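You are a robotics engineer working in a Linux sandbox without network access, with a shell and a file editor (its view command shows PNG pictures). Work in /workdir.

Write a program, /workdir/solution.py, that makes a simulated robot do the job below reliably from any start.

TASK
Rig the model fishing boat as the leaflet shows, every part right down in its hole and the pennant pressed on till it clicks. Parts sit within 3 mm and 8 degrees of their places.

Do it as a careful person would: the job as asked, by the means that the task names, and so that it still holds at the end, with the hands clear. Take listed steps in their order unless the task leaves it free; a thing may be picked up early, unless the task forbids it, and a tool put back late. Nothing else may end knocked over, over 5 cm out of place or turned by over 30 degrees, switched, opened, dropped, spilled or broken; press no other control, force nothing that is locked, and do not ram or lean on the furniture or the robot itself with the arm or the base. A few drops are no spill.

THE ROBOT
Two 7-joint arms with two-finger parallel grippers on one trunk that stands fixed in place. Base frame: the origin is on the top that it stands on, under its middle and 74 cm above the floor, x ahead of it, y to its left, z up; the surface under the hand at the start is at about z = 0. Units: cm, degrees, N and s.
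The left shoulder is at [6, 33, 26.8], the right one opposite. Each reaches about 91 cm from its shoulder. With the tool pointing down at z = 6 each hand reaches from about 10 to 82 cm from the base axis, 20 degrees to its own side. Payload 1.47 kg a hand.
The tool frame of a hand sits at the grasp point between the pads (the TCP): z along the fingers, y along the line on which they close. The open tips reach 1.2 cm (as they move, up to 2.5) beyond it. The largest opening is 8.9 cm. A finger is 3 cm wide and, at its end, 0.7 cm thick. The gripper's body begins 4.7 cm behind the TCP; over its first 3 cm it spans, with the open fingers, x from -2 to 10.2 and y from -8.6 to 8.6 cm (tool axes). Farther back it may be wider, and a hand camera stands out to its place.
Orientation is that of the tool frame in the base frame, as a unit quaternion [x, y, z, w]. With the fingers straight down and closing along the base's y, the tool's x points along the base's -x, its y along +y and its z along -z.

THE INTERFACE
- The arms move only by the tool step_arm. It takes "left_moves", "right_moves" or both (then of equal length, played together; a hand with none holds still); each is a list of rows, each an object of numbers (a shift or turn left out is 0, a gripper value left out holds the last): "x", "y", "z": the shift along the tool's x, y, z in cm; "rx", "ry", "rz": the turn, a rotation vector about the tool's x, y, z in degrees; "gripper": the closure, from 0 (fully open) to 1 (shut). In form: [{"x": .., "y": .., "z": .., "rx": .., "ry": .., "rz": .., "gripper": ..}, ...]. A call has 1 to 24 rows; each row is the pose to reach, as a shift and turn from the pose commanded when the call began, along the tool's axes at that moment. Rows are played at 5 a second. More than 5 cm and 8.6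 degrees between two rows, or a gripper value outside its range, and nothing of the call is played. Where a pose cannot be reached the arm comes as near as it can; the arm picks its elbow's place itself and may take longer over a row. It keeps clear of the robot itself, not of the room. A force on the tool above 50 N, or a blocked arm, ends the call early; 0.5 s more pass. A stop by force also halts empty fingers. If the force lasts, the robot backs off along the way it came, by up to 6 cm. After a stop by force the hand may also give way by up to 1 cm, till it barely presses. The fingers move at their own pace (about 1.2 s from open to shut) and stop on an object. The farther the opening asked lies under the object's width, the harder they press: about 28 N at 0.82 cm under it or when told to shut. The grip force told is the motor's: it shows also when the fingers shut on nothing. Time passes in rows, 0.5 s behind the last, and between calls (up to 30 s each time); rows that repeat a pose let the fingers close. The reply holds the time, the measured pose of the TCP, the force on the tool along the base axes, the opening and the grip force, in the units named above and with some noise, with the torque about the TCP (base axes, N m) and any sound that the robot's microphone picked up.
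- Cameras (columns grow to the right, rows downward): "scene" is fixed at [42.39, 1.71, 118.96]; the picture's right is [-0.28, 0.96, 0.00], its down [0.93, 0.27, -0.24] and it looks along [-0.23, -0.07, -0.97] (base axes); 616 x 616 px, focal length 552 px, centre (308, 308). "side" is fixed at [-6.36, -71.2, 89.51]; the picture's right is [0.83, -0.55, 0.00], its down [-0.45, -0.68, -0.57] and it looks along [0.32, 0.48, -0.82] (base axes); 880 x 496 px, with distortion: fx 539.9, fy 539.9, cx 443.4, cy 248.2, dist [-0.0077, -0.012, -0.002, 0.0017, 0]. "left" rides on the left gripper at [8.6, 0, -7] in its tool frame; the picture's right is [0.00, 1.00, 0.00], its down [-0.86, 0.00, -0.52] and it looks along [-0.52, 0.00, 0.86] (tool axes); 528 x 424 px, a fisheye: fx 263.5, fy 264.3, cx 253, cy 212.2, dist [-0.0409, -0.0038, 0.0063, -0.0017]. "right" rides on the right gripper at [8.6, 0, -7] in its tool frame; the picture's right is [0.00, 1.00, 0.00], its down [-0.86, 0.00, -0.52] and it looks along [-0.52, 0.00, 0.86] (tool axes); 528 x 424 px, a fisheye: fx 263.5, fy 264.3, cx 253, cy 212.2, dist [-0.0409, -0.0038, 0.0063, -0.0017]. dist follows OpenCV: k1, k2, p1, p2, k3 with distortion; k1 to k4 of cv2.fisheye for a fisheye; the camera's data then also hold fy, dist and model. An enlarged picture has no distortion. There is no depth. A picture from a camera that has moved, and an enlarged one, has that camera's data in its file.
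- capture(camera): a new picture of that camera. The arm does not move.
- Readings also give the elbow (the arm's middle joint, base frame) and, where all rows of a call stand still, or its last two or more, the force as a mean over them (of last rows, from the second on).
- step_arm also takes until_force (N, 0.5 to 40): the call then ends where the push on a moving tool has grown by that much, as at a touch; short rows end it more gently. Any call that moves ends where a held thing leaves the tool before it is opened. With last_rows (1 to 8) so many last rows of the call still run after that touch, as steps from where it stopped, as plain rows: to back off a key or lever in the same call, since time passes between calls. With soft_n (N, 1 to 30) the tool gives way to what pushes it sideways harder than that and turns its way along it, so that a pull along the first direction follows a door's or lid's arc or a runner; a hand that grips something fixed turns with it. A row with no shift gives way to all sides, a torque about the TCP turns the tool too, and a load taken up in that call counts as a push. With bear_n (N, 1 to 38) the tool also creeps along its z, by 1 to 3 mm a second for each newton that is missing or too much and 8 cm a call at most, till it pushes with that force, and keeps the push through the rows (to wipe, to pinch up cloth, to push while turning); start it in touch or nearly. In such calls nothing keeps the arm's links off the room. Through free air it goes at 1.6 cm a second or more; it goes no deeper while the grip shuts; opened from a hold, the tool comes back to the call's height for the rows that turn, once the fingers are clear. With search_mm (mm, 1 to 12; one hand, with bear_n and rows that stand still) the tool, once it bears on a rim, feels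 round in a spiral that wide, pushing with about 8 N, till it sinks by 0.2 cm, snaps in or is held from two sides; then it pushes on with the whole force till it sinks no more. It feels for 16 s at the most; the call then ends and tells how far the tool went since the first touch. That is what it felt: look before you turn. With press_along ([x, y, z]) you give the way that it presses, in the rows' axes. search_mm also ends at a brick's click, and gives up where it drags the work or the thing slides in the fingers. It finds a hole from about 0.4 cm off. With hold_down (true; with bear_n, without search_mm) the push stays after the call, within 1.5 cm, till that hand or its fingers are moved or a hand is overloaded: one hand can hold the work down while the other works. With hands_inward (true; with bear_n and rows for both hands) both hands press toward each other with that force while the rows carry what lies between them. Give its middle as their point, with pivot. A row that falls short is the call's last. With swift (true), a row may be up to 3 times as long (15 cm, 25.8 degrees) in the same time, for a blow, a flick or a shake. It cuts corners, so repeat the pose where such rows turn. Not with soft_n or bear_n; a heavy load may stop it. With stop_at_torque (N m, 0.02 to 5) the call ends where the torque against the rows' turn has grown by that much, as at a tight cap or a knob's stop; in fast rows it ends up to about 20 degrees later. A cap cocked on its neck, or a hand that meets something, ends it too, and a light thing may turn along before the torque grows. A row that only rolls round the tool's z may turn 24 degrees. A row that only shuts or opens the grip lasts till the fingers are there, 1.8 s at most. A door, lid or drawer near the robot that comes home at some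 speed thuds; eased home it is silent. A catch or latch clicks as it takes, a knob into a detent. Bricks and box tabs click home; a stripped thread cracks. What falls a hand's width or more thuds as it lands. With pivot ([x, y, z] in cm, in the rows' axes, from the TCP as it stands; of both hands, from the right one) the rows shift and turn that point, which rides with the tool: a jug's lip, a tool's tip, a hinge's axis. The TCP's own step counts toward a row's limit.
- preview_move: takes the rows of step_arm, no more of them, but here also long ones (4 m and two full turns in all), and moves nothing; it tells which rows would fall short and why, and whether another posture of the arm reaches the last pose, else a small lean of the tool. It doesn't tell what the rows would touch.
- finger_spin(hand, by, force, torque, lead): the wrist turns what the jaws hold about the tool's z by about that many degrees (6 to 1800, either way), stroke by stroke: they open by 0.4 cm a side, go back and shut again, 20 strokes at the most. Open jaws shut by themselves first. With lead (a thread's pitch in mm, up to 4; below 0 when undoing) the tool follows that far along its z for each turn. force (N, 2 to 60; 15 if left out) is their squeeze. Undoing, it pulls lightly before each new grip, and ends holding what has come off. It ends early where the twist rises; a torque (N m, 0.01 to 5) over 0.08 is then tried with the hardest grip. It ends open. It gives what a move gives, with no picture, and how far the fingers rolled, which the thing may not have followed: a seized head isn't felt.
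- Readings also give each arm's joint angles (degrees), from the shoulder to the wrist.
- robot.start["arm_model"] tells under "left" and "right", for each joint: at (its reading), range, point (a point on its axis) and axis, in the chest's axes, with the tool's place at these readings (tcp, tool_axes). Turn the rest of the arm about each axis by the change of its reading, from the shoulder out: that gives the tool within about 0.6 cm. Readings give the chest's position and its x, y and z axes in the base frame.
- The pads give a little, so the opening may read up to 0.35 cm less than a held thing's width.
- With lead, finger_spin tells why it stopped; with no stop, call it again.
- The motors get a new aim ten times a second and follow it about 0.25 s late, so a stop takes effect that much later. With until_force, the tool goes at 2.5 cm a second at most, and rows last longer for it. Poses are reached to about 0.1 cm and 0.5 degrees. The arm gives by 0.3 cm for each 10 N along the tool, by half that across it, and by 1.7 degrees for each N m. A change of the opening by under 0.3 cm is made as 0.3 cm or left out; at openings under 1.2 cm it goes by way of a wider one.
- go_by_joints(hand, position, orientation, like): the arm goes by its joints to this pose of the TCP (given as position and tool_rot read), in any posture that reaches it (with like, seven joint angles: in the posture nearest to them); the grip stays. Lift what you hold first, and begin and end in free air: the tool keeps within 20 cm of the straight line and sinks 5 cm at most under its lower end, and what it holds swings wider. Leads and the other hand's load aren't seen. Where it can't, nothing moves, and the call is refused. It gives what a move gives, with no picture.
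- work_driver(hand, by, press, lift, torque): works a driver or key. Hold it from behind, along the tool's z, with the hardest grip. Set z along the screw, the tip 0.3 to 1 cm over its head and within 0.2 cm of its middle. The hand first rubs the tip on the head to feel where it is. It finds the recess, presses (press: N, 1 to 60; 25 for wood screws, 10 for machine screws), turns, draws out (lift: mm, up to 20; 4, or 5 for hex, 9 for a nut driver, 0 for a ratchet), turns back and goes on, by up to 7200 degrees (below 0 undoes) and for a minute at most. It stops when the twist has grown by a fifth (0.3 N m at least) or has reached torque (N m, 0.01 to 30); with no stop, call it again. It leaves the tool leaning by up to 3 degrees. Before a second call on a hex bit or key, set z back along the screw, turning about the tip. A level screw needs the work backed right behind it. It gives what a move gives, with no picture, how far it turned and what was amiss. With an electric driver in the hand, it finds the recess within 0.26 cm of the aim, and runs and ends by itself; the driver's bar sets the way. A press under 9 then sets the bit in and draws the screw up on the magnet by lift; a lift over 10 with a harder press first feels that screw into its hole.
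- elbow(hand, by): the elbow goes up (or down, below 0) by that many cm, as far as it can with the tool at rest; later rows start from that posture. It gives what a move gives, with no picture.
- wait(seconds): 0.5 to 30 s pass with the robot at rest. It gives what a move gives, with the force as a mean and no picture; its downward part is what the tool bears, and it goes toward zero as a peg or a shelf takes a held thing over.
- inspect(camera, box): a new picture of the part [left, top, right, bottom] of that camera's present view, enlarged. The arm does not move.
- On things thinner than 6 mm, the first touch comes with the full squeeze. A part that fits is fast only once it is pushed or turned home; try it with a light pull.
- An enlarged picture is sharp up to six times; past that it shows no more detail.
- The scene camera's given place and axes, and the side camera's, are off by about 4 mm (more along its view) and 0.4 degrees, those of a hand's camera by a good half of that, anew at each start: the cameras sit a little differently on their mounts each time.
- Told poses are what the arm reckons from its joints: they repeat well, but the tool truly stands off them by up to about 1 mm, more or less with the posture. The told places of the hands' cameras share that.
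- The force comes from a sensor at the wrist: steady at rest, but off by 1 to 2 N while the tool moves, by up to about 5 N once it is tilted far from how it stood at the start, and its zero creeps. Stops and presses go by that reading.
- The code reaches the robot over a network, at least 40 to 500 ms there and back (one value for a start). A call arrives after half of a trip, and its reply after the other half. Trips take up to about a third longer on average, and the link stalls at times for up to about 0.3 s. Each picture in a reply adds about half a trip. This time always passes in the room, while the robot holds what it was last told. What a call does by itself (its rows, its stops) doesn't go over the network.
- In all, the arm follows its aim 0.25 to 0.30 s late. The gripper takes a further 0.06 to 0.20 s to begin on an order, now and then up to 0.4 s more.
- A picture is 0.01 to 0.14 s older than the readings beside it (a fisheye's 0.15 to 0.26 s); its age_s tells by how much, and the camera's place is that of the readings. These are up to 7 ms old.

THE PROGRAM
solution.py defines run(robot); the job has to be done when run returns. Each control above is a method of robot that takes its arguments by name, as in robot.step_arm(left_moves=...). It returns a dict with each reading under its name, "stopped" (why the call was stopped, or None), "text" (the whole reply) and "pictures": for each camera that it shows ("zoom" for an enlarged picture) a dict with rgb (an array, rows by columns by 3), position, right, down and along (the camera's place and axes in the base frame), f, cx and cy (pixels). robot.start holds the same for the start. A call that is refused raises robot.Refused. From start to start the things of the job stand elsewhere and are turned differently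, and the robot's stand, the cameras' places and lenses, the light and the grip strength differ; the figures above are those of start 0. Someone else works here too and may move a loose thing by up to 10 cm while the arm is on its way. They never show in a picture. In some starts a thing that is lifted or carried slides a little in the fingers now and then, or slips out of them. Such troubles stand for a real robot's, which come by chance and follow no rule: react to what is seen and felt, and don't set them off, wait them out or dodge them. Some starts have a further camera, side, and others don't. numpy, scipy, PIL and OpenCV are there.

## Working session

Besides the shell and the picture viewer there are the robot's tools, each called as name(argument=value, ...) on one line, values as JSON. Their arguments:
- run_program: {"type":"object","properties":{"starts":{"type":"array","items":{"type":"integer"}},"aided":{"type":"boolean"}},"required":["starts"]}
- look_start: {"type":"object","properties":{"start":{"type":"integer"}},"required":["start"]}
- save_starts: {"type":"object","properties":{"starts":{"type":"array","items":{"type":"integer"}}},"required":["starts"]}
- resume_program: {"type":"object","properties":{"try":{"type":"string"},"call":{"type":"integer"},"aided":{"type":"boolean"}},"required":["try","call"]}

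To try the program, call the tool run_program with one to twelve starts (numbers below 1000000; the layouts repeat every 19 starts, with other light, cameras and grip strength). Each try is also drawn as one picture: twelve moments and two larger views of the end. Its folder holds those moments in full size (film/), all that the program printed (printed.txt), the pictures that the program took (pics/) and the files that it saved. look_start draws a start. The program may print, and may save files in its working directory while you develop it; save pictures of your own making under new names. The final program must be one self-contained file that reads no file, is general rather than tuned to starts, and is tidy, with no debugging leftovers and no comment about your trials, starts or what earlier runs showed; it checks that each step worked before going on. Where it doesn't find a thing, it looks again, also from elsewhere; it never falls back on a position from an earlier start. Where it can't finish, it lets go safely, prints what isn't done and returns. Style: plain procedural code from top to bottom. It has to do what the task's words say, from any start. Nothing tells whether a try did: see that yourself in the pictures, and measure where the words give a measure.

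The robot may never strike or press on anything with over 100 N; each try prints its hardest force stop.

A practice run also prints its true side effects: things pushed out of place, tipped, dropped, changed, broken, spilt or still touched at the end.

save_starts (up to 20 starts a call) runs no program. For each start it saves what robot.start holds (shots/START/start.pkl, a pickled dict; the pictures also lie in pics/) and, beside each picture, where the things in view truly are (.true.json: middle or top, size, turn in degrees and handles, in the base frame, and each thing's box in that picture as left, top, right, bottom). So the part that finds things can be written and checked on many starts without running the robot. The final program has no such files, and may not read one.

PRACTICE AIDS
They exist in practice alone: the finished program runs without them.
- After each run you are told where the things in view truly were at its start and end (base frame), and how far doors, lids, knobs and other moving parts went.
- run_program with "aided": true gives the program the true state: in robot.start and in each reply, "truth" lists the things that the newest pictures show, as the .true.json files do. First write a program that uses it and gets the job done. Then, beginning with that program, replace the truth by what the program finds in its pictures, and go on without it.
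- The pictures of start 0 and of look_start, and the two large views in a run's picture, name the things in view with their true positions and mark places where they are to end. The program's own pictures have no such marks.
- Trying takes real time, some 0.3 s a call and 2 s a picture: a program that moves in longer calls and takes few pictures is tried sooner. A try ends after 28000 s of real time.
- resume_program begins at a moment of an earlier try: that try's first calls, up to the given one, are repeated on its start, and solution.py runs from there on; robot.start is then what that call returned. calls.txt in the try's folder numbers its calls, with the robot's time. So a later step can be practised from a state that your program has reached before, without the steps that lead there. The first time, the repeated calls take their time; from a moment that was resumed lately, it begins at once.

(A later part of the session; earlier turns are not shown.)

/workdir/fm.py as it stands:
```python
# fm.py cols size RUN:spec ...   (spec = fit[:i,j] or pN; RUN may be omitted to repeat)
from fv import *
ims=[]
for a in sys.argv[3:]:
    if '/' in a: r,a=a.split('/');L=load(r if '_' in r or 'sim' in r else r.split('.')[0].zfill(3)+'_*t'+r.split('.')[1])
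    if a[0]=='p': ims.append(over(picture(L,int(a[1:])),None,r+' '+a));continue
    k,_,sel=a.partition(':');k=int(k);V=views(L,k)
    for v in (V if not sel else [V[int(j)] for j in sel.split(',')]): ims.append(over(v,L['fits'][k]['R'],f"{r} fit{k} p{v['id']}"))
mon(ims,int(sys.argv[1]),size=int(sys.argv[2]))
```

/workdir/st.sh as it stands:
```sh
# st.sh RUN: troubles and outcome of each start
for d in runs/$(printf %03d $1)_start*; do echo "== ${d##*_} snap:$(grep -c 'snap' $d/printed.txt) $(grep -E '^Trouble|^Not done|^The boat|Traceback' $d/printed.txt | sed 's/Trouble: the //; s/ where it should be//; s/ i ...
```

run_program(starts=[211,212,213,214,215,216,217,218,219,220,221,222])

```text
start 211: the program ran to its end; ended at 1052 s after 561 calls; force stops 0; side effects: none; picture: runs/051_start211/film.png
truly, at the start (base frame, cm): model boat hull middle [23.7, -11.2, 4.0], turned 117.0 degrees; red mainsail middle [35.8, 22.7, 11.1], turned -87.0 degrees; white jib middle [30.2, 23.0, 8.8], turned -87.0 degrees; yellow mizzen sail middle [24.9, 19.6, 8.2], turned -87.0 degrees; fishing pole middle [18.9, 28.6, 9.8], turned -87.0 degrees; fishing pole middle [24.4, 28.9, 9.8], turned -87.0 degrees; deckhouse middle [30.3, -36.2, 1.9], turned -170.0 degrees; hatch cover middle [42.9, -29.3, 1.2], turned -129.0 degrees; windlass middle [28.8, -58.5, 1.6], turned -75.0 degrees; little cask middle [46.9, -53.0, 1.8], turned -158.0 degrees; rudder middle [19.5, 18.0, 5.1], turned -87.0 degrees; tiller middle [23.7, -47.5, 3.1], turned -83.0 degrees; blue pennant middle [24.5, -54.5, 3.4], turned -83.0 degrees; brown gift bottle middle [39.0, -64.5, 8.3], turned -76.0 degrees; fittings rack middle [31.1, -50.1, 1.7], turned -83.0 degrees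; brown gift bottle middle [30.5, -64.5, 8.3], turned -88.0 degrees
truly, at the end (base frame, cm): model boat hull middle [23.6, -11.1, 4.0], turned 118.0 degrees; red mainsail middle [25.0, -13.4, 16.7], turned 118.0 degrees; white jib middle [17.5, 0.7, 14.4], turned 117.0 degrees; yellow mizzen sail middle [30.4, -24.1, 13.8], turned 118.0 degrees; fishing pole middle [25.4, -6.2, 15.4], turned 95.0 degrees; fishing pole middle [18.7, -9.7, 15.4], turned 178.0 degrees; deckhouse middle [26.9, -17.4, 8.7], turned -63.0 degrees; hatch cover middle [24.4, -12.6, 8.2], turned -63.0 degrees; windlass middle [20.0, -4.1, 8.4], turned -63.0 degrees; little cask middle [28.9, -12.7, 8.6], turned -65.0 degrees; rudder middle [31.6, -26.4, 6.0], turned 118.0 degrees; tiller middle [30.8, -24.8, 9.9], turned 118.0 degrees; blue pennant middle [23.3, -9.8, 27.4], turned 118.0 degrees; yellow gift bottle middle [22.0, -73.3, 8.3], turned -100.0 degrees; yellow gift bottle middle [30.5, -73.3, 8.3], turned -88.0 degrees; brown gift bottle middle [22.0, -64.5, 8.3], turned -100.0 degrees

start 212: the program ran to its end; ended at 1157 s after 521 calls; force stops 0; side effects: none; picture: runs/051_start212/film.png
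truly, at the start (base frame, cm): model boat hull middle [16.4, 2.5, 4.0], turned -74.0 degrees; red mainsail middle [47.1, 36.6, 11.1], turned -89.0 degrees; white jib middle [41.6, 37.1, 8.8], turned -89.0 degrees; yellow mizzen sail middle [36.1, 34.0, 8.2], turned -89.0 degrees; fishing pole middle [30.4, 43.1, 9.8], turned -89.0 degrees; fishing pole middle [35.9, 43.2, 9.8], turned -89.0 degrees; deckhouse middle [43.1, 2.1, 1.9], turned 59.0 degrees; hatch cover middle [34.0, -9.1, 1.2], turned -126.0 degrees; windlass middle [18.2, -26.1, 1.6], turned 168.0 degrees; little cask middle [31.3, -22.7, 1.8], turned 124.0 degrees; rudder middle [30.6, 32.6, 5.1], turned -89.0 degrees; tiller middle [26.6, -30.7, 3.1], turned -88.0 degrees; blue pennant middle [26.7, -37.7, 3.4], turned -88.0 degrees; leaflet middle [58.9, 3.9, 13.3], turned -95.0 degrees; fittings rack middle [33.6, -34.0, 1.7], turned -88.0 degrees; sail rack middle [38.6, 37.3, 1.2], turned -89.0 degrees
truly, at the end (base frame, cm): model boat hull middle [16.4, 2.6, 4.0], turned -74.0 degrees; red mainsail middle [15.7, 5.1, 16.7], turned -74.0 degrees; white jib middle [20.0, -10.2, 14.4], turned -74.0 degrees; yellow mizzen sail middle [12.3, 16.6, 13.8], turned -74.0 degrees; fishing pole middle [13.7, -1.8, 15.4], turned 104.0 degrees; fishing pole middle [21.0, 0.2, 15.4], turned 55.0 degrees; deckhouse middle [14.4, 9.4, 8.7], turned 106.0 degrees; hatch cover middle [15.9, 4.2, 8.2], turned -74.0 degrees; windlass middle [18.5, -5.0, 8.4], turned -74.0 degrees; little cask middle [11.6, 5.2, 8.6], turned 49.0 degrees; rudder middle [11.6, 19.1, 6.0], turned -74.0 degrees; tiller middle [12.1, 17.4, 9.9], turned -74.0 degrees; blue pennant middle [16.8, 1.3, 27.4], turned -74.0 degrees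; bottle carrier middle [26.0, -77.0, 11.2], turned -90.0 degrees; yellow gift bottle middle [22.0, -58.3, 8.3], turned -100.0 degrees; yellow gift bottle middle [30.5, -58.3, 8.3], turned -88.0 degrees

start 213: the program ran to its end; ended at 1078 s after 559 calls; force stops 0; side effects: none; picture: runs/051_start213/film.png
truly, at the start (base frame, cm): model boat hull middle [31.3, 1.4, 4.0], turned 95.0 degrees; red mainsail middle [37.7, 30.3, 11.1], turned -124.0 degrees; white jib middle [33.5, 34.0, 8.8], turned -124.0 degrees; yellow mizzen sail middle [27.2, 34.6, 8.2], turned -124.0 degrees; fishing pole middle [27.9, 45.3, 9.8], turned -124.0 degrees; fishing pole middle [32.5, 42.2, 9.8], turned -124.0 degrees; deckhouse middle [40.3, -18.7, 1.9], turned 13.0 degrees; hatch cover middle [49.5, -28.1, 1.2], turned -20.0 degrees; windlass middle [18.4, -38.8, 1.6], turned -35.0 degrees; little cask middle [47.3, -42.9, 1.8], turned 36.0 degrees; rudder middle [21.9, 36.6, 5.1], turned -124.0 degrees; tiller middle [26.5, -29.3, 3.1], turned -86.0 degrees; blue pennant middle [27.0, -36.3, 3.4], turned -86.0 degrees; leaflet middle [63.5, 0.9, 13.3], turned -92.0 degrees; fittings rack middle [33.7, -32.3, 1.7], turned -86.0 degrees; brown gift bottle middle [39.0, -49.5, 8.3], turned -76.0 degrees
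truly, at the end (base frame, cm): model boat hull middle [31.3, 1.4, 4.0], turned 95.0 degrees; red mainsail middle [31.6, -1.3, 16.7], turned 95.0 degrees; white jib middle [30.2, 14.6, 14.4], turned 94.0 degrees; yellow mizzen sail middle [32.5, -13.2, 13.8], turned 95.0 degrees; fishing pole middle [34.8, 5.2, 15.4], turned 154.0 degrees; fishing pole middle [27.2, 4.6, 15.4], turned -115.0 degrees; deckhouse middle [31.9, -5.7, 8.7], turned -85.0 degrees; hatch cover middle [31.4, -0.3, 8.2], turned 95.0 degrees; windlass middle [30.7, 9.2, 8.4], turned 94.0 degrees; little cask middle [35.5, -2.2, 8.6], turned -45.0 degrees; rudder middle [32.7, -15.8, 6.0], turned 95.0 degrees; tiller middle [32.5, -14.1, 9.9], turned 95.0 degrees; blue pennant middle [31.2, 2.7, 27.4], turned 95.0 degrees; bottle carrier middle [26.0, -77.0, 11.2], turned -90.0 degrees; yellow gift bottle middle [22.0, -58.3, 8.3], turned -100.0 degrees; yellow gift bottle middle [30.5, -58.3, 8.3], turned -88.0 degrees

start 214: the program ran to its end; ended at 1025 s after 532 calls; force stops 0; side effects: none; picture: runs/051_start214/film.png
truly, at the start (base frame, cm): model boat hull middle [30.7, 4.2, 4.0], turned 121.0 degrees; red mainsail middle [37.6, 45.9, 11.1], turned -68.0 degrees; white jib middle [32.2, 44.5, 8.8], turned -68.0 degrees; yellow mizzen sail middle [28.2, 39.6, 8.2], turned -68.0 degrees; fishing pole middle [19.7, 46.2, 9.8], turned -68.0 degrees; fishing pole middle [24.8, 48.2, 9.8], turned -68.0 degrees; deckhouse middle [42.7, -36.4, 1.7], turned -61.0 degrees; hatch cover middle [15.6, -19.1, 1.2], turned -68.0 degrees; windlass middle [47.6, -12.4, 1.6], turned 153.0 degrees; little cask middle [21.8, -15.1, 1.8], turned -176.0 degrees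; rudder middle [23.6, 36.4, 5.1], turned -68.0 degrees; tiller middle [27.5, -19.6, 3.1], turned -92.0 degrees; blue pennant middle [27.3, -26.5, 3.4], turned -92.0 degrees; brown gift bottle middle [39.0, -39.5, 8.3], turned -76.0 degrees; fittings rack middle [34.4, -23.2, 1.7], turned -92.0 degrees; brown gift bottle middle [30.5, -39.5, 8.3], turned -88.0 degrees
truly, at the end (base frame, cm): model boat hull middle [30.6, 4.1, 4.0], turned 120.0 degrees; red mainsail middle [32.0, 1.9, 16.7], turned 120.0 degrees; white jib middle [23.9, 15.6, 14.4], turned 120.0 degrees; yellow mizzen sail middle [38.0, -8.5, 13.8], turned 120.0 degrees; fishing pole middle [32.1, 9.1, 15.4], turned 32.0 degrees; fishing pole middle [25.6, 5.3, 15.4], turned 1.0 degrees; deckhouse middle [34.2, -2.0, 8.7], turned 120.0 degrees; hatch cover middle [31.5, 2.7, 8.2], turned -60.0 degrees; windlass middle [26.6, 11.0, 8.4], turned 120.0 degrees; little cask middle [35.9, 2.8, 8.6], turned 23.0 degrees; rudder middle [39.4, -10.7, 6.0], turned 120.0 degrees; tiller middle [38.5, -9.2, 9.9], turned 120.0 degrees; blue pennant middle [30.0, 5.3, 27.4], turned 121.0 degrees; bottle carrier middle [26.0, -67.0, 11.2], turned -90.0 degrees; short divider middle [35.4, -92.5, 3.6], turned -90.0 degrees

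start 215: the program ran to its end; ended at 1414 s after 690 calls; force stops 0; side effects: none; picture: runs/051_start215/film.png
truly, at the start (base frame, cm): model boat hull middle [22.7, 54.0, 4.0], turned -159.0 degrees; red mainsail middle [28.7, 78.5, 11.1], turned -86.0 degrees; white jib middle [23.2, 78.8, 8.8], turned -86.0 degrees; yellow mizzen sail middle [17.9, 75.4, 8.2], turned -86.0 degrees; fishing pole middle [11.8, 84.3, 9.8], turned -86.0 degrees; fishing pole middle [17.3, 84.6, 9.8], turned -86.0 degrees; deckhouse middle [26.9, 31.3, 1.9], turned -27.0 degrees; hatch cover middle [16.8, 28.3, 1.2], turned 96.0 degrees; windlass middle [46.3, 5.4, 1.6], turned 34.0 degrees; little cask middle [49.6, 11.8, 1.8], turned 22.0 degrees; rudder middle [12.5, 73.7, 5.1], turned -86.0 degrees; tiller middle [16.9, 19.2, 3.1], turned -95.0 degrees; blue pennant middle [16.3, 12.2, 3.4], turned -95.0 degrees; brown gift bottle middle [30.5, 0.5, 8.3], turned -88.0 degrees; brown gift bottle middle [39.0, 0.5, 8.3], turned -76.0 degrees; brown gift bottle middle [22.0, 0.5, 8.3], turned -100.0 degrees
truly, at the end (base frame, cm): model boat hull middle [22.6, 54.0, 4.0], turned -159.0 degrees; red mainsail middle [25.0, 55.1, 16.7], turned -159.0 degrees; white jib middle [10.1, 49.3, 14.4], turned -159.0 degrees; yellow mizzen sail middle [36.2, 59.2, 13.8], turned -159.0 degrees; fishing pole middle [18.0, 56.3, 15.4], turned 51.0 degrees; fishing pole middle [20.6, 49.2, 15.4], turned -134.0 degrees; deckhouse middle [29.2, 56.5, 8.7], turned -159.0 degrees; hatch cover middle [24.1, 54.6, 8.2], turned 20.0 degrees; windlass middle [15.2, 51.2, 8.4], turned 21.0 degrees; little cask middle [24.8, 59.0, 8.6], turned 73.0 degrees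; rudder middle [38.7, 60.1, 6.0], turned -159.0 degrees; tiller middle [37.0, 59.5, 9.9], turned -159.0 degrees; blue pennant middle [21.2, 53.8, 27.4], turned -159.0 degrees; sail rack middle [20.2, 78.8, 1.2], turned -86.0 degrees

start 216: the program ran to its end; ended at 1041 s after 553 calls; force stops 0; side effects: none; picture: runs/051_start216/film.png
truly, at the start (base frame, cm): model boat hull middle [23.9, 11.1, 4.0], turned -147.0 degrees; red mainsail middle [33.6, 40.8, 11.1], turned -122.0 degrees; white jib middle [29.3, 44.3, 8.8], turned -122.0 degrees; yellow mizzen sail middle [23.0, 44.7, 8.2], turned -122.0 degrees; fishing pole middle [23.3, 55.4, 9.8], turned -122.0 degrees; fishing pole middle [28.0, 52.5, 9.8], turned -122.0 degrees; deckhouse middle [32.7, -11.3, 1.9], turned -26.0 degrees; hatch cover middle [47.9, -20.7, 1.2], turned 84.0 degrees; windlass middle [25.1, -12.8, 1.6], turned 49.0 degrees; little cask middle [18.2, -14.9, 1.8], turned -29.0 degrees; rudder middle [17.7, 46.5, 5.1], turned -122.0 degrees; tiller middle [23.2, -23.5, 3.1], turned -82.0 degrees; blue pennant middle [24.2, -30.5, 3.4], turned -82.0 degrees; leaflet middle [59.4, 14.8, 13.3], turned -75.0 degrees; fittings rack middle [30.6, -26.0, 1.7], turned -82.0 degrees; brown gift bottle middle [39.0, -39.5, 8.3], turned -76.0 degrees
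truly, at the end (base frame, cm): model boat hull middle [23.8, 11.1, 4.0], turned -148.0 degrees; red mainsail middle [26.0, 12.6, 16.7], turned -148.0 degrees; white jib middle [12.6, 4.0, 14.4], turned -148.0 degrees; yellow mizzen sail middle [36.2, 19.0, 13.8], turned -148.0 degrees; fishing pole middle [18.9, 12.5, 15.4], turned -60.0 degrees; fishing pole middle [22.9, 6.1, 15.4], turned 1.0 degrees; deckhouse middle [29.8, 14.9, 8.7], turned 32.0 degrees; hatch cover middle [25.2, 12.0, 8.2], turned 33.0 degrees; windlass middle [17.2, 6.9, 8.4], turned 33.0 degrees; little cask middle [25.1, 16.5, 8.6], turned -175.0 degrees; rudder middle [38.4, 20.4, 6.0], turned -148.0 degrees; tiller middle [36.9, 19.4, 9.9], turned -148.0 degrees; blue pennant middle [22.6, 10.5, 27.4], turned -147.0 degrees; bottle carrier middle [26.0, -67.0, 11.2], turned -90.0 degrees; short divider middle [35.4, -92.5, 3.6], turned -90.0 degrees

start 217: the program ran to its end; ended at 993 s after 451 calls; force stops 0; side effects: none; picture: runs/051_start217/film.png
truly, at the start (base frame, cm): model boat hull middle [18.3, 13.9, 4.0], turned 2.0 degrees; red mainsail middle [41.7, 50.2, 11.1], turned -77.0 degrees; white jib middle [36.2, 49.6, 8.8], turned -77.0 degrees; yellow mizzen sail middle [31.6, 45.3, 8.2], turned -77.0 degrees; fishing pole middle [24.1, 53.0, 9.8], turned -77.0 degrees; fishing pole middle [29.4, 54.3, 9.8], turned -77.0 degrees; deckhouse middle [18.0, -14.8, 1.9], turned -54.0 degrees; hatch cover middle [50.8, -5.1, 1.2], turned -126.0 degrees; windlass middle [43.0, 8.3, 1.6], turned -14.0 degrees; little cask middle [46.9, 10.9, 1.8], turned -4.0 degrees; rudder middle [26.5, 42.8, 5.1], turned -77.0 degrees; tiller middle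 [28.4, -12.9, 3.1], turned -86.0 degrees; blue pennant middle [28.8, -19.8, 3.4], turned -86.0 degrees; leaflet middle [61.2, 21.9, 13.3], turned -92.0 degrees; brown gift bottle middle [39.0, -29.5, 8.3], turned -76.0 degrees; fittings rack middle [35.6, -15.9, 1.7], turned -86.0 degrees
truly, at the end (base frame, cm): model boat hull middle [14.7, 14.9, 4.0], turned -4.0 degrees; red mainsail middle [39.6, 17.5, 0.5], turned -34.0 degrees; white jib middle [28.0, 14.0, 14.4], turned -4.0 degrees; yellow mizzen sail middle [0.1, 15.6, 13.8], turned -4.0 degrees; fishing pole middle [23.0, -3.9, 0.4], turned 167.0 degrees; fishing pole middle [18.4, 18.5, 15.4], turned -137.0 degrees; deckhouse middle [7.7, 15.3, 8.7], turned 177.0 degrees; hatch cover middle [13.0, 15.0, 8.2], turned -4.0 degrees; windlass middle [22.6, 14.4, 8.4], turned 176.0 degrees; little cask middle [10.6, 11.3, 8.6], turned -79.0 degrees; rudder middle [-2.5, 16.0, 6.0], turned -4.0 degrees; tiller middle [-0.7, 15.9, 9.9], turned -4.0 degrees; blue pennant middle [37.3, 6.3, 0.8], turned -34.0 degrees; short divider middle [35.4, -82.5, 3.6], turned -90.0 degrees; short divider middle [40.0, -82.5, 3.6], turned -90.0 degrees; bottle carrier middle [26.0, -57.0, 11.2], turned -90.0 degrees

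start 218: the program ran to its end; ended at 1032 s after 467 calls; force stops 0; side effects: none; picture: runs/051_start218/film.png
truly, at the start (base frame, cm): model boat hull middle [26.6, 10.7, 4.0], turned 111.0 degrees; red mainsail middle [44.9, 40.7, 11.1], turned -91.0 degrees; white jib middle [39.4, 41.4, 8.8], turned -91.0 degrees; yellow mizzen sail middle [33.9, 38.4, 8.2], turned -91.0 degrees; fishing pole middle [28.4, 47.7, 9.8], turned -91.0 degrees; fishing pole middle [33.9, 47.7, 9.8], turned -91.0 degrees; deckhouse middle [17.2, -13.4, 1.9], turned 53.0 degrees; hatch cover middle [46.5, -14.8, 1.2], turned 64.0 degrees; windlass middle [38.4, -32.3, 1.6], turned 109.0 degrees; little cask middle [14.7, -23.1, 1.8], turned 88.0 degrees; rudder middle [28.3, 37.2, 5.1], turned -91.0 degrees; tiller middle [25.5, -20.1, 3.1], turned -90.0 degrees; blue pennant middle [25.5, -27.0, 3.4], turned -90.0 degrees; brown gift bottle middle [39.0, -39.5, 8.3], turned -76.0 degrees; fittings rack middle [32.5, -23.5, 1.7], turned -90.0 degrees; brown gift bottle middle [30.5, -39.5, 8.3], turned -88.0 degrees
truly, at the end (base frame, cm): model boat hull middle [26.6, 10.7, 4.0], turned 111.0 degrees; red mainsail middle [27.5, 8.3, 16.7], turned 111.0 degrees; white jib middle [21.8, 23.1, 14.4], turned 111.0 degrees; yellow mizzen sail middle [31.8, -2.9, 13.8], turned 111.0 degrees; fishing pole middle [28.9, 15.4, 15.4], turned 20.0 degrees; fishing pole middle [21.8, 12.6, 15.4], turned 141.0 degrees; deckhouse middle [29.1, 4.1, 8.7], turned -69.0 degrees; hatch cover middle [27.2, 9.1, 8.2], turned 111.0 degrees; windlass middle [23.7, 18.1, 8.4], turned 111.0 degrees; little cask middle [31.6, 8.5, 8.6], turned 178.0 degrees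; rudder middle [32.7, -5.4, 6.0], turned 111.0 degrees; tiller middle [32.1, -3.7, 9.9], turned 111.0 degrees; blue pennant middle [26.1, 12.0, 27.4], turned 110.0 degrees; bottle carrier middle [26.0, -67.0, 11.2], turned -90.0 degrees; short divider middle [35.4, -92.5, 3.6], turned -90.0 degrees

start 219: the program ran to its end; ended at 851 s after 415 calls; force stops 0; side effects: none; picture: runs/051_start219/film.png
truly, at the start (base frame, cm): model boat hull middle [18.5, 19.2, 4.0], turned 173.0 degrees; red mainsail middle [35.1, 65.4, 11.1], turned -64.0 degrees; white jib middle [29.9, 63.6, 8.8], turned -64.0 degrees; yellow mizzen sail middle [26.3, 58.5, 8.2], turned -64.0 degrees; fishing pole middle [17.3, 64.4, 9.8], turned -64.0 degrees; fishing pole middle [22.2, 66.8, 9.8], turned -64.0 degrees; deckhouse middle [44.7, 8.7, 1.9], turned -117.0 degrees; hatch cover middle [16.9, 4.2, 1.2], turned -134.0 degrees; windlass middle [25.0, 33.2, 1.6], turned 168.0 degrees; little cask middle [41.1, 18.6, 1.8], turned 53.0 degrees; rudder middle [21.9, 54.9, 5.1], turned -64.0 degrees; tiller middle [33.3, -1.2, 3.1], turned -93.0 degrees; blue pennant middle [32.9, -8.2, 3.4], turned -93.0 degrees; fittings rack middle [40.1, -5.0, 1.7], turned -93.0 degrees; brown gift bottle middle [39.0, -19.5, 8.3], turned -76.0 degrees; brown gift bottle middle [30.5, -19.5, 8.3], turned -88.0 degrees
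truly, at the end (base frame, cm): model boat hull middle [18.5, 19.2, 4.0], turned 174.0 degrees; red mainsail middle [21.1, 19.0, 16.7], turned 174.0 degrees; white jib middle [5.3, 20.6, 14.4], turned 174.0 degrees; yellow mizzen sail middle [33.0, 17.5, 13.8], turned 174.0 degrees; fishing pole middle [15.4, 23.3, 15.4], turned 144.0 degrees; fishing pole middle [14.6, 15.8, 15.4], turned -65.0 degrees; deckhouse middle [25.5, 18.4, 8.7], turned 173.0 degrees; hatch cover middle [20.1, 19.0, 8.2], turned -6.0 degrees; windlass middle [10.6, 20.0, 8.4], turned 174.0 degrees; little cask middle [22.8, 22.6, 8.6], turned -46.0 degrees; rudder middle [35.6, 17.3, 6.0], turned 174.0 degrees; tiller middle [33.9, 17.5, 9.9], turned 174.0 degrees; blue pennant middle [17.1, 19.5, 27.4], turned 174.0 degrees; short divider middle [35.4, -72.5, 3.6], turned -90.0 degrees; short divider middle [40.0, -72.5, 3.6], turned -90.0 degrees

start 220: the program ran to its end; ended at 1047 s after 483 calls; force stops 0; side effects: none; picture: runs/051_start220/film.png
truly, at the start (base frame, cm): model boat hull middle [35.4, 3.7, 4.0], turned -61.0 degrees; red mainsail middle [37.0, 46.1, 11.1], turned -74.0 degrees; white jib middle [31.5, 45.1, 8.8], turned -74.0 degrees; yellow mizzen sail middle [27.1, 40.7, 8.2], turned -74.0 degrees; fishing pole middle [19.2, 48.1, 9.8], turned -74.0 degrees; fishing pole middle [24.5, 49.6, 9.8], turned -74.0 degrees; deckhouse middle [23.7, -32.5, 1.9], turned 11.0 degrees; hatch cover middle [16.5, -5.4, 1.2], turned 56.0 degrees; windlass middle [18.1, -25.7, 1.6], turned 2.0 degrees; little cask middle [51.0, -23.0, 1.8], turned -108.0 degrees; rudder middle [22.2, 37.9, 5.1], turned -74.0 degrees; tiller middle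 [27.1, -19.8, 3.1], turned -93.0 degrees; blue pennant middle [26.8, -26.7, 3.4], turned -93.0 degrees; leaflet middle [64.1, 18.8, 13.3], turned -91.0 degrees; brown gift bottle middle [39.0, -39.5, 8.3], turned -76.0 degrees; brown gift bottle middle [30.5, -39.5, 8.3], turned -88.0 degrees
truly, at the end (base frame, cm): model boat hull middle [35.4, 3.7, 4.0], turned -61.0 degrees; red mainsail middle [34.2, 6.0, 16.7], turned -61.0 degrees; white jib middle [42.0, -7.9, 14.4], turned -61.0 degrees; yellow mizzen sail middle [28.3, 16.5, 13.8], turned -61.0 degrees; fishing pole middle [33.8, -1.2, 15.4], turned 118.0 degrees; fishing pole middle [40.5, 2.5, 15.4], turned -151.0 degrees; deckhouse middle [32.0, 9.8, 8.7], turned 119.0 degrees; hatch cover middle [34.6, 5.2, 8.2], turned 119.0 degrees; windlass middle [39.3, -3.2, 8.4], turned -61.0 degrees; little cask middle [30.1, 5.2, 8.6], turned -171.0 degrees; rudder middle [27.0, 18.7, 6.0], turned -61.0 degrees; tiller middle [27.9, 17.2, 9.9], turned -61.0 degrees; blue pennant middle [36.3, 2.6, 27.4], turned -61.0 degrees; bottle carrier middle [26.0, -67.0, 11.2], turned -90.0 degrees; short divider middle [35.4, -92.5, 3.6], turned -90.0 degrees

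start 221: the program ran to its end; ended at 889 s after 464 calls; force stops 0; side effects: none; picture: runs/051_start221/film.png
truly, at the start (base frame, cm): model boat hull middle [28.4, 10.3, 4.0], turned -87.0 degrees; red mainsail middle [48.3, 50.7, 11.1], turned -60.0 degrees; white jib middle [43.2, 48.5, 8.8], turned -60.0 degrees; yellow mizzen sail middle [40.0, 43.1, 8.2], turned -60.0 degrees; fishing pole middle [30.6, 48.4, 9.8], turned -60.0 degrees; fishing pole middle [35.4, 51.1, 9.8], turned -60.0 degrees; deckhouse middle [16.2, -23.1, 1.9], turned 88.0 degrees; hatch cover middle [40.5, 4.0, 1.2], turned -47.0 degrees; windlass middle [43.0, -1.8, 1.6], turned 36.0 degrees; little cask middle [17.2, -8.3, 1.8], turned 17.0 degrees; rudder middle [35.9, 39.2, 5.1], turned -60.0 degrees; tiller middle [27.0, -15.4, 3.1], turned -99.0 degrees; blue pennant middle [25.8, -22.3, 3.4], turned -99.0 degrees; leaflet middle [58.0, 2.3, 13.3], turned -87.0 degrees; fittings rack middle [33.3, -19.9, 1.7], turned -99.0 degrees; brown gift bottle middle [39.0, -39.5, 8.3], turned -76.0 degrees
truly, at the end (base frame, cm): model boat hull middle [28.4, 10.2, 4.0], turned -87.0 degrees; red mainsail middle [28.2, 12.9, 16.7], turned -87.0 degrees; white jib middle [29.1, -3.0, 14.4], turned -87.0 degrees; yellow mizzen sail middle [27.6, 24.9, 13.8], turned -87.0 degrees; fishing pole middle [24.8, 6.6, 15.4], turned -89.0 degrees; fishing pole middle [32.4, 6.9, 15.4], turned 33.0 degrees; deckhouse middle [28.0, 17.3, 8.7], turned -87.0 degrees; hatch cover middle [28.3, 11.9, 8.2], turned -87.0 degrees; windlass middle [28.8, 2.4, 8.4], turned -87.0 degrees; little cask middle [24.3, 13.9, 8.6], turned 47.0 degrees; rudder middle [27.4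, 27.5, 6.0], turned -87.0 degrees; tiller middle [27.5, 25.7, 9.9], turned -87.0 degrees; blue pennant middle [28.4, 8.9, 27.4], turned -86.0 degrees; bottle carrier middle [26.0, -67.0, 11.2], turned -90.0 degrees; short divider middle [35.4, -92.5, 3.6], turned -90.0 degrees

start 222: the program ran to its end; ended at 887 s after 423 calls; force stops 0; side effects: none; picture: runs/051_start222/film.png
truly, at the start (base frame, cm): model boat hull middle [22.8, 21.1, 4.0], turned -179.0 degrees; red mainsail middle [31.3, 61.9, 11.1], turned -52.0 degrees; white jib middle [26.6, 59.0, 8.8], turned -52.0 degrees; yellow mizzen sail middle [24.2, 53.2, 8.2], turned -52.0 degrees; fishing pole middle [14.1, 57.1, 9.8], turned -52.0 degrees; fishing pole middle [18.4, 60.5, 9.8], turned -52.0 degrees; deckhouse middle [46.0, 16.3, 1.9], turned -91.0 degrees; hatch cover middle [18.0, -10.6, 1.2], turned -170.0 degrees; windlass middle [39.9, 10.3, 1.6], turned -143.0 degrees; little cask middle [28.9, 6.7, 1.8], turned 22.0 degrees; rudder middle [20.6, 48.8, 5.1], turned -52.0 degrees; tiller middle [28.4, -2.0, 3.1], turned -92.0 degrees; blue pennant middle [28.2, -9.0, 3.4], turned -92.0 degrees; fittings rack middle [35.3, -5.8, 1.7], turned -92.0 degrees; brown gift bottle middle [39.0, -19.5, 8.3], turned -76.0 degrees; brown gift bottle middle [30.5, -19.5, 8.3], turned -88.0 degrees
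truly, at the end (base frame, cm): model boat hull middle [22.8, 21.0, 4.0], turned -179.0 degrees; red mainsail middle [25.5, 21.2, 16.7], turned -179.0 degrees; white jib middle [9.5, 20.7, 14.4], turned -178.0 degrees; yellow mizzen sail middle [37.5, 21.4, 13.8], turned -179.0 degrees; fishing pole middle [19.3, 24.7, 15.4], turned 2.0 degrees; fishing pole middle [19.4, 17.1, 15.4], turned -148.0 degrees; deckhouse middle [29.9, 21.2, 8.7], turned -179.0 degrees; hatch cover middle [24.5, 21.0, 8.2], turned 1.0 degrees; windlass middle [14.9, 20.8, 8.4], turned 1.0 degrees; little cask middle [26.6, 25.0, 8.6], turned -62.0 degrees; rudder middle [40.1, 21.5, 6.0], turned -179.0 degrees; tiller middle [38.3, 21.5, 9.9], turned -179.0 degrees; blue pennant middle [21.5, 21.2, 27.4], turned -179.0 degrees; short divider middle [35.4, -72.5, 3.6], turned -90.0 degrees; short divider middle [40.0, -72.5, 3.6], turned -90.0 degrees
```

```bash
cd /workdir && sh st.sh 51; sed -n '/> insert.*\|> install pennant/,$p' runs/051_start217/printed.txt | sed -n '/> install pennant/,$p' | tr -s ' \n' | sed "s/{'until_force': \([0-9]*\)}/u\1/; s/ step//" | sed -n '/> insert/,$p' | cut -c1-150 | head -75
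```

```text
== start211 snap:1 pennant does not find its seat. The boat is rigged. 
== start212 snap:1 tiller is not. pole 2 has slid. 3 pennant has slid. The boat is rigged. 
== start213 snap:1 tiller is not. jib has slid. The boat is rigged. 
== start214 snap:1 mizzen has slid. mainsail has slid. The boat is rigged. 
== start215 snap:1 deckhouse is not. deckhouse has slipped out. mizzen has slid. The boat is rigged. 
== start216 snap:1 jib has slid. The boat is rigged. 
== start217 snap:1 jib has slid. 2 pennant has slid. 5 mainsail is not. pennant would not go in. pennant has slipped out. Not done: pennant. 
== start218 snap:1 tiller is not. The boat is rigged. 
== start219 snap:1 The boat is rigged. 
== start220 snap:1 right arm finds no way. The boat is rigged. 
== start221 snap:1 cask is not. The boat is rigged. 
== start222 snap:1 The boat is rigged. 
> insert right [1167s]
 #357 t791 go_b r [30.94, 7.21, 30.96] F[-0.2, 0.3, 0.3] w1.27 
 #358 t792 go_b r [21.16, 13.87, 35.49] F[-0.3, 0.1, 0.5] w1.27 
 fit168 pennant p[152] sup 0.54 d [ 0.02 -0.02 0.07] r [-0.2 -0. -0.7]
 fit169 pennant p[152] sup 0.58 d [-0.02 0.01 0.01] r [-0.2 0.9 -1.8]
 fit170 pennant p[152] sup 0.91 d [ 0.03 0.02 -0.04] r [-0.1 1. 12.5]
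Trouble: the pennant has slid in the fingers.
> insert right [1174s]
 #360 t795 go_b r [21.25, 13.83, 35.5] F[-0.8, 0.3, 0.3] w1.27 
 fit171 pennant p[153] sup 0.93 d [ 0.01 -0. -0. ] r [ 0. -0.1 0.1]
 fit172 mainsail p[154] sup 0.69 d [-0.2 -0.13 0.04] r [-0.1 0.1 0.3]
 #363 t797 r [20.9, 13.86, 35.52] F[-0.7, 0.2, 0.4] w1.27 u6 
 #364 t800 r [20.96, 13.79, 32.1] F[-0.5, 0.2, 0.5] w1.27 u6 
 #365 t804 go_b l [31.81, 26.93, 41.26] F[1.5, 0.7, 0.7] w1.6 
 fit173 mainsail p[154, 155] sup 0.73 d [-0.2 -0.12 0.05] r [-0.1 0.1 0.5]
 fit174 mainsail p[157] sup 0.81 d [-0.01 0.17 0.16] r [ 0. 0.1 -0.1]
 fit175 pennant p[156, 157] sup 0.86 d [-0.08 -0. 0.08] r [0. 0.2 0.2]
 fit176 pennant p[156, 157] sup 0.86 d [-0.01 -0. 0. ] r [ 0. 0.6 -0.1]
 #369 t808 r [20.98, 13.79, 31.0] F[-0.6, 0.2, 0.6] w1.27 u6 
 #370 t809 r [20.87, 13.79, 31.09] F[-0.3, 0.1, 0.6] w1.27 u6 
 #371 t814 r [20.92, 13.85, 29.84] F[-0.5, 0.3, 2.0] w1.25 u8 stopped in row 20 (right hand): FORCE 
 OFF 8 [-0.04 0.03] [-0. 0.09 0.22] [ 0.2 -0.1 0.2]
 #372 t817 r [20.9, 13.86, 29.74] F[-0.2, 0.5, -1.2] w1.25 u11 stopped in row 9 (right hand): FORCE ['heard: snap']
 OFF 11 [-0. 0.09] [-0.03 0.11 0.12] [ 0.4 -0. 0.1]
 fit177 mainsail p[159] sup 0.86 d [-0.18 0.15 0.11] r [-0.2 -0.1 -0.1]
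 fit178 pennant p[158, 159] sup 0.73 d [-0.07 -0. 0.04] r [0.1 1.3 6.6]
 fit179 pennant p[158, 159] sup 0.77 d [-0.01 -0.01 0.02] r [ 0.3 -0.5 0.5]
Trouble: the pennant has slid in the fingers.
 #375 t822 r [20.87, 13.86, 35.75] F[-0.5, 0.2, 0.1] w1.25 u20 
> insert right [1229s]
 #376 t826 go_b l [24.78, 77.56, 44.71] F[-0.2, 0.4, -0.2] w1.6 
 #377 t828 go_b r [20.94, 13.68, 35.54] F[-0.7, 0.4, -0.1] w1.25 
 fit180 pennant p[160] sup 0.94 d [ 0.05 -0.01 -0.05] r [ 0. -0.1 0.3]
 fit181 mainsail p[161] sup 0.29 d [0.05 0.03 0.01] r [-0.4 -0.1 2.2]
Trouble: the mainsail is not where it should be.
> locate mainsail [1244s]
 #380 t832 go_b r [35.24, -20.5, 45.88] F[-0.7, 0.1, 0.2] w1.25 
 #382 t835 go_b r [28.89, -50.46, 45.98] F[-0.5, 0.1, 0.6] w1.25 
 #384 t839 go_b r [24.77, -77.43, 44.7] F[-0.5, 0.0, -0.1] w1.25 
 #385 t843 go_b l [26.48, 41.88, 45.97] F[-0.6, 0.1, 0.4] w1.6 
 #387 t846 go_b l [26.55, 18.15, 45.91] F[-0.2, 0.0, 0.8] w1.6 
 #389 t849 go_b l [28.96, 69.44, 45.91] F[-0.3, 0.1, 0.4] w1.6 
 search hull [162, 163, 164, 165, 166] [(0.88, [18.1, 14.1, 4.1], 1.0), (0.28, [21.5, 17.5, 4.1], 1.0), (0.27, [54.2, 15.1, 4.1], 1.0)]
> insert right [1286s]
 #391 t859 go_b l [24.75, 77.51, 44.62] F[-0.3, 0.4, -0.3] w1.6 
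 #392 t863 go_b r [54.43, -36.8, 41.57] F[-0.5, 0.4, 0.1] w1.25 
 #393 t866 go_b r [20.73, 13.81, 35.6] F[-0.6, 0.3, 0.1] w1.25 
 fit182 pennant p[167] sup 0.92 d [ 0.01 0. -0.01] r [-0. -0.3 -0.3]
 fit183 mainsail p[168] sup 0.26 d [ 0.19 -0.02 0.03] r [-0.5 -0.3 2.6]
Trouble: the mainsail is not where it should be.
> locate mainsail [1313s]
 #396 t870 go_b r [35.15, -20.51, 45.9] F[-0.5, 0.3, 0.2] w1.25 
 #398 t873 go_b r [28.93, -50.33, 45.84] F[-0.8, 0.4, 0.3] w1.25 
 #400 t877 go_b r [24.79, -77.4, 44.64] F[-0.4, 0.4, 0.2] w1.25 
 #401 t881 go_b l [26.5, 41.8, 45.83] F[-0.4, 0.4, 0.3] w1.6 
 #403 t884 go_b l [26.51, 18.16, 45.88] F[-0.1, 0.3, 0.4] w1.6 
 #405 t887 go_b l [38.06, 37.1, 47.28] F[-0.2, 0.3, 0.6] w1.6 
 #406 t889 go_b l [28.95, 69.37, 45.9] F[-0.3, 0.2, 0.1] w1.6 
 search hull [169, 170, 171, 172, 173] [(0.95, [18.2, 14.1, 4.1], 1.0), (0.49, [14.0, 13.8, 4.1], 1.0), (0.28, [54.4, 15.1, 4.1], 1.0)]
> insert right [1356s]
 #408 t898 go_b l [24.75, 77.47, 44.63] F[0.1, 0.1, -0.2] w1.6 
 #409 t901 go_b r [54.57, -34.34, 41.48] F[-0.6, 0.1, -0.1] w1.25 
 #410 t904 go_b r [20.84, 13.93, 35.58] F[-0.5, 0.1, 0.6] w1.25 
 fit184 pennant p[174] sup 0.92 d [ 0.01 0. -0.01] r [ 0. -0.2 0. ]
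 fit185 mainsail p[175] sup 0.30 d [0.24 0.13 0.01] r [-0.4 -0.1 4.1]
Trouble: the mainsail is not where it should be.
> locate mainsail [1386s]
 #413 t908 go_b r [35.21, -20.46, 45.92] F[-0.7, 0.3, 0.5] w1.25 
 #415 t910 go_b r [28.83, -50.5, 45.86] F[-0.4, 0.2, 0.1] w1.25 
 #417 t915 go_b r [24.74, -77.49, 44.58] F[-0.4, 0.1, 0.2] w1.25 
 #418 t919 go_b l [26.52, 41.82, 45.92] F[-0.2, 0.5, 0.5] w1.6 
 #420 t922 go_b l [26.53, 18.12, 45.91] F[0.1, 0.1, 0.6] w1.6 
 #422 t925 go_b l [28.95, 69.47, 45.88] F[-0.5, 0.6, 0.5] w1.6 
 search hull [176, 177, 178, 179, 180] [(0.89, [18.2, 14.1, 4.1], 1.0), (0.43, [14.0, 13.8, 4.1], 1.0), (0.3, [54.3, 15.2, 4.1], 1.0)]
> insert right [1431s]
```

```bash
cd /workdir && for s in 211 212; do sed -n '/> install pennant/,$p' runs/051_start$s/printed.txt | tr -s ' \n' | grep -E "OFF|Trouble|PLAN|SEAT|snap|^> " | cut -c1-110 | head -36; echo; done; sed -n '/> install pennant/,$p' runs/051_start211/printed.txt | grep fit | head -14 | tr -s ' ' | cut -c1-100
```

```text
> install pennant [1123s]
 PLAN pennant right 1.1 lean 0 2 w 1.29 tcp [-0. 0. 3.14] x [-1. 0. -0.] to [0, 0, 9] 
> take pennant [1124s]
> insert right [1144s]
 OFF 8 [ 0.01 -0.04] [-0.02 -0.03 1.1 ] [-0.7 -0.3 0.4]
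 OFF 8 [-0.02 0. ] [-0.03 -0.09 1.09] [-0.4 -0.2 0.2]
 OFF 8 [-0.1 0.04] [-0.06 -0.06 1.08] [-0.6 -0.2 -0.4]
 OFF 8 [0.14 0.01] [ 0.15 -0.06 1.11] [-0.6 -0. 0.3]
 OFF 8 [ 0.03 -0.15] [ 0.01 -0.22 1.07] [-0.2 0. -0.2]
 OFF 8 [0.04 0.18] [0.15 0.17 1.11] [-0.7 -0.1 0.5]
 OFF 8 [-0.29 -0.03] [-0.26 -0.13 1.1 ] [-0.6 -0.2 -0.1]
 OFF 8 [ 0.26 -0.02] [ 0.26 -0.03 1.08] [-0.1 -0. 0. ]
 OFF 8 [-0.14 -0.11] [-0.1 -0.16 1.1 ] [-0.5 -0.2 0. ]
 OFF 8 [0.18 0.11] [0.21 0.14 1.07] [-0.5 0. 0. ]
 OFF 8 [-0.1 0.18] [-0.04 0.17 1.1 ] [-0.1 -0.3 0.1]
 OFF 8 [ 0.11 -0.13] [ 0.16 -0.2 1.12] [-0.6 -0. 0.2]
 OFF 8 [-0.39 -0. ] [-0.36 -0.02 1.11] [-0.4 -0.3 -0.2]
 OFF 8 [ 0.41 -0.04] [ 0.45 -0.01 1.11] [-0.4 -0.2 -0.2]
Trouble: the pennant does not find its seat.
> set_down right [1391s]
> locate pennant [1411s]
 PLAN pennant left 0.8 lean 0 2 w 1.29 tcp [-0. 0. 3.14] x [-1. 0. -0.] to [0, 0, 9] 
> take pennant [1509s]
> insert left [1529s]
 OFF 8 [0.02 0.03] [-0.13 0.08 0.13] [-0.2 0.3 0. ]
 SEAT pennant True [ 0.09 -0.07 0.09] [ 0.4 0.7 -0.3]
> press_home pennant [1569s]
 #555 t1040 step l [22.79, -8.52, 30.84] F[-0.1, 0.7, 14.5] w0.0 ['heard: snap']
 SEAT pennant True [ 0.01 -0.05 0.02] [ 0.1 0.3 -0.4]

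> install pennant [1462s]
 PLAN pennant left 1.0 lean 15 17 w 1.29 tcp [ 0.01 -0. 3.21] x [ 0.97 -0. 0.26] to [0, 0, 9] 
> take pennant [1463s]
> insert left [1480s]
Trouble: the pennant has slid in the fingers.
> insert left [1513s]
Trouble: the pennant has slid in the fingers.
> set_down left [1524s]
> locate pennant [1541s]
 PLAN pennant right 0.8 lean 5 2 w 1.29 tcp [-0. 0. 3.14] x [-1. 0. -0.] to [0, 0, 9] 
> take pennant [1615s]
> insert right [1640s]
Trouble: the pennant has slid in the fingers.
> insert right [1645s]
 OFF 8 [ 0.06 -0.07] [0. 0.05 1.06] [0.6 0.1 0.1]
 OFF 8 [-0.01 0.05] [-0.02 0.19 0.18] [ 0. -0. -0.3]
 SEAT pennant True [-0.04 0.01 0.08] [-0.7 2.8 1. ]
> press_home pennant [1712s]
 #515 t1144 step r [17.38, 0.04, 30.86] F[0.1, 0.1, 13.3] w0.0 ['heard: snap']
 SEAT pennant True [-0.03 0.02 -0. ] [-0.1 -0.2 0.2]

 fit177 pennant p[153] sup 0.92 d [-0.26 0.33 -0.03] r [ 0. -0. -0.1]
 fit178 pennant p[153, 154] sup 0.90 d [-0.25 0.34 -0.01] r [ 0. -0. -0.1]
 fit179 pennant p[155] sup 0.95 d [ 0.02 -0. 0.02] r [0. 0.4 0.7]
 fit180 mainsail p[156] sup 0.67 d [-0.03 -0.08 -0. ] r [ 0. -0.1 -0.1]
 fit181 mainsail p[156, 157] sup 0.71 d [-0.02 -0.07 -0.04] r [ 0. -0. -0.2]
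 fit182 mainsail p[159] sup 0.74 d [-0.1 0.03 0.04] r [0.1 0. 0.1]
 fit183 pennant p[158, 159] sup 0.91 d [0.02 0. 0.01] r [0. 0.2 0.6]
 fit184 mainsail p[161, 160] sup 0.66 d [-0.04 -0.13 -0.02] r [ 0.1 -0.1 0. ]
 fit185 mainsail p[163] sup 0.73 d [-0.13 0.08 0.08] r [0.1 0. 0. ]
 fit186 pennant p[162, 163] sup 0.91 d [ 0.04 0. -0.01] r [0. 0.2 0.7]
 fit187 mainsail p[165, 164] sup 0.69 d [-0.07 -0.12 -0.04] r [ 0.1 -0.1 -0. ]
 fit188 mainsail p[167] sup 0.68 d [-0.09 0.04 0.06] r [ 0.1 -0. 0. ]
 fit189 pennant p[166, 167] sup 0.90 d [ 0.04 0. -0.01] r [0. 0.3 0.7]
 fit190 mainsail p[169, 168] sup 0.69 d [-0.02 -0.1 -0.04] r [ 0. 0.1 -0.2]
```

```bash
cd /workdir && sed -n '/> install pennant/,$p' runs/051_start211/printed.txt | tr -s ' \n' | sed "s/{'until_force': \([0-9]*\)}/u\1/; s/ step//" | grep -E "^ #|OFF" | sed -n 8,24p | cut -c1-110; python3 fm.py 4 330 51.211/181 182 183 184 186:1
```

```text
 #366 t732 r [24.68, -55.9, 5.53] F[-0.4, -0.1, 0.2] w3.07 u6 
 #368 t734 r [24.69, -55.91, 5.55] F[-0.3, -0.4, 0.3] w1.28 
 #369 t737 r [24.7, -55.87, 11.54] F[-0.2, -0.1, 0.2] w1.28 u20 
 #370 t740 go_b r [36.79, -38.2, 25.45] F[-0.4, -0.6, 0.0] w1.28 
 #371 t744 go_b r [22.45, -8.66, 35.61] F[0.0, -0.2, 0.6] w1.28 
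 #374 t747 r [22.4, -8.71, 32.2] F[-0.2, 0.1, 0.3] w1.28 u6 
 #375 t749 go_b l [24.4, 78.78, 46.44] F[0.2, 0.5, 0.6] w1.59 
 #376 t751 go_b l [47.24, 53.59, 41.31] F[0.1, 0.5, 0.6] w1.59 
 #377 t754 go_b l [45.72, 25.73, 41.13] F[0.1, 0.7, 0.8] w1.59 
 #378 t758 go_b l [14.0, 5.93, 42.97] F[0.5, 0.5, 0.6] w1.59 
 #379 t760 go_b l [9.6, 1.44, 41.6] F[0.5, 0.7, 0.6] w1.59 
 #383 t763 r [22.3, -8.68, 30.97] F[-0.1, -0.3, 0.3] w1.28 u6 
 #384 t764 r [22.44, -8.68, 31.1] F[-0.2, -0.2, 0.4] w1.28 u6 
 #385 t767 r [22.42, -8.71, 30.67] F[-0.4, 0.0, 0.8] w1.28 u8 stopped in row 11 (right hand): FORCE 
 OFF 8 [ 0.01 -0.04] [-0.02 -0.03 1.1 ] [-0.7 -0.3 0.4]
 #386 t768 r [22.42, -8.69, 32.19] F[-0.2, -0.3, 0.1] w1.28 u6 
 #391 t772 r [22.27, -8.71, 30.95] F[-0.3, -0.1, 0.5] w1.28 u6 
```

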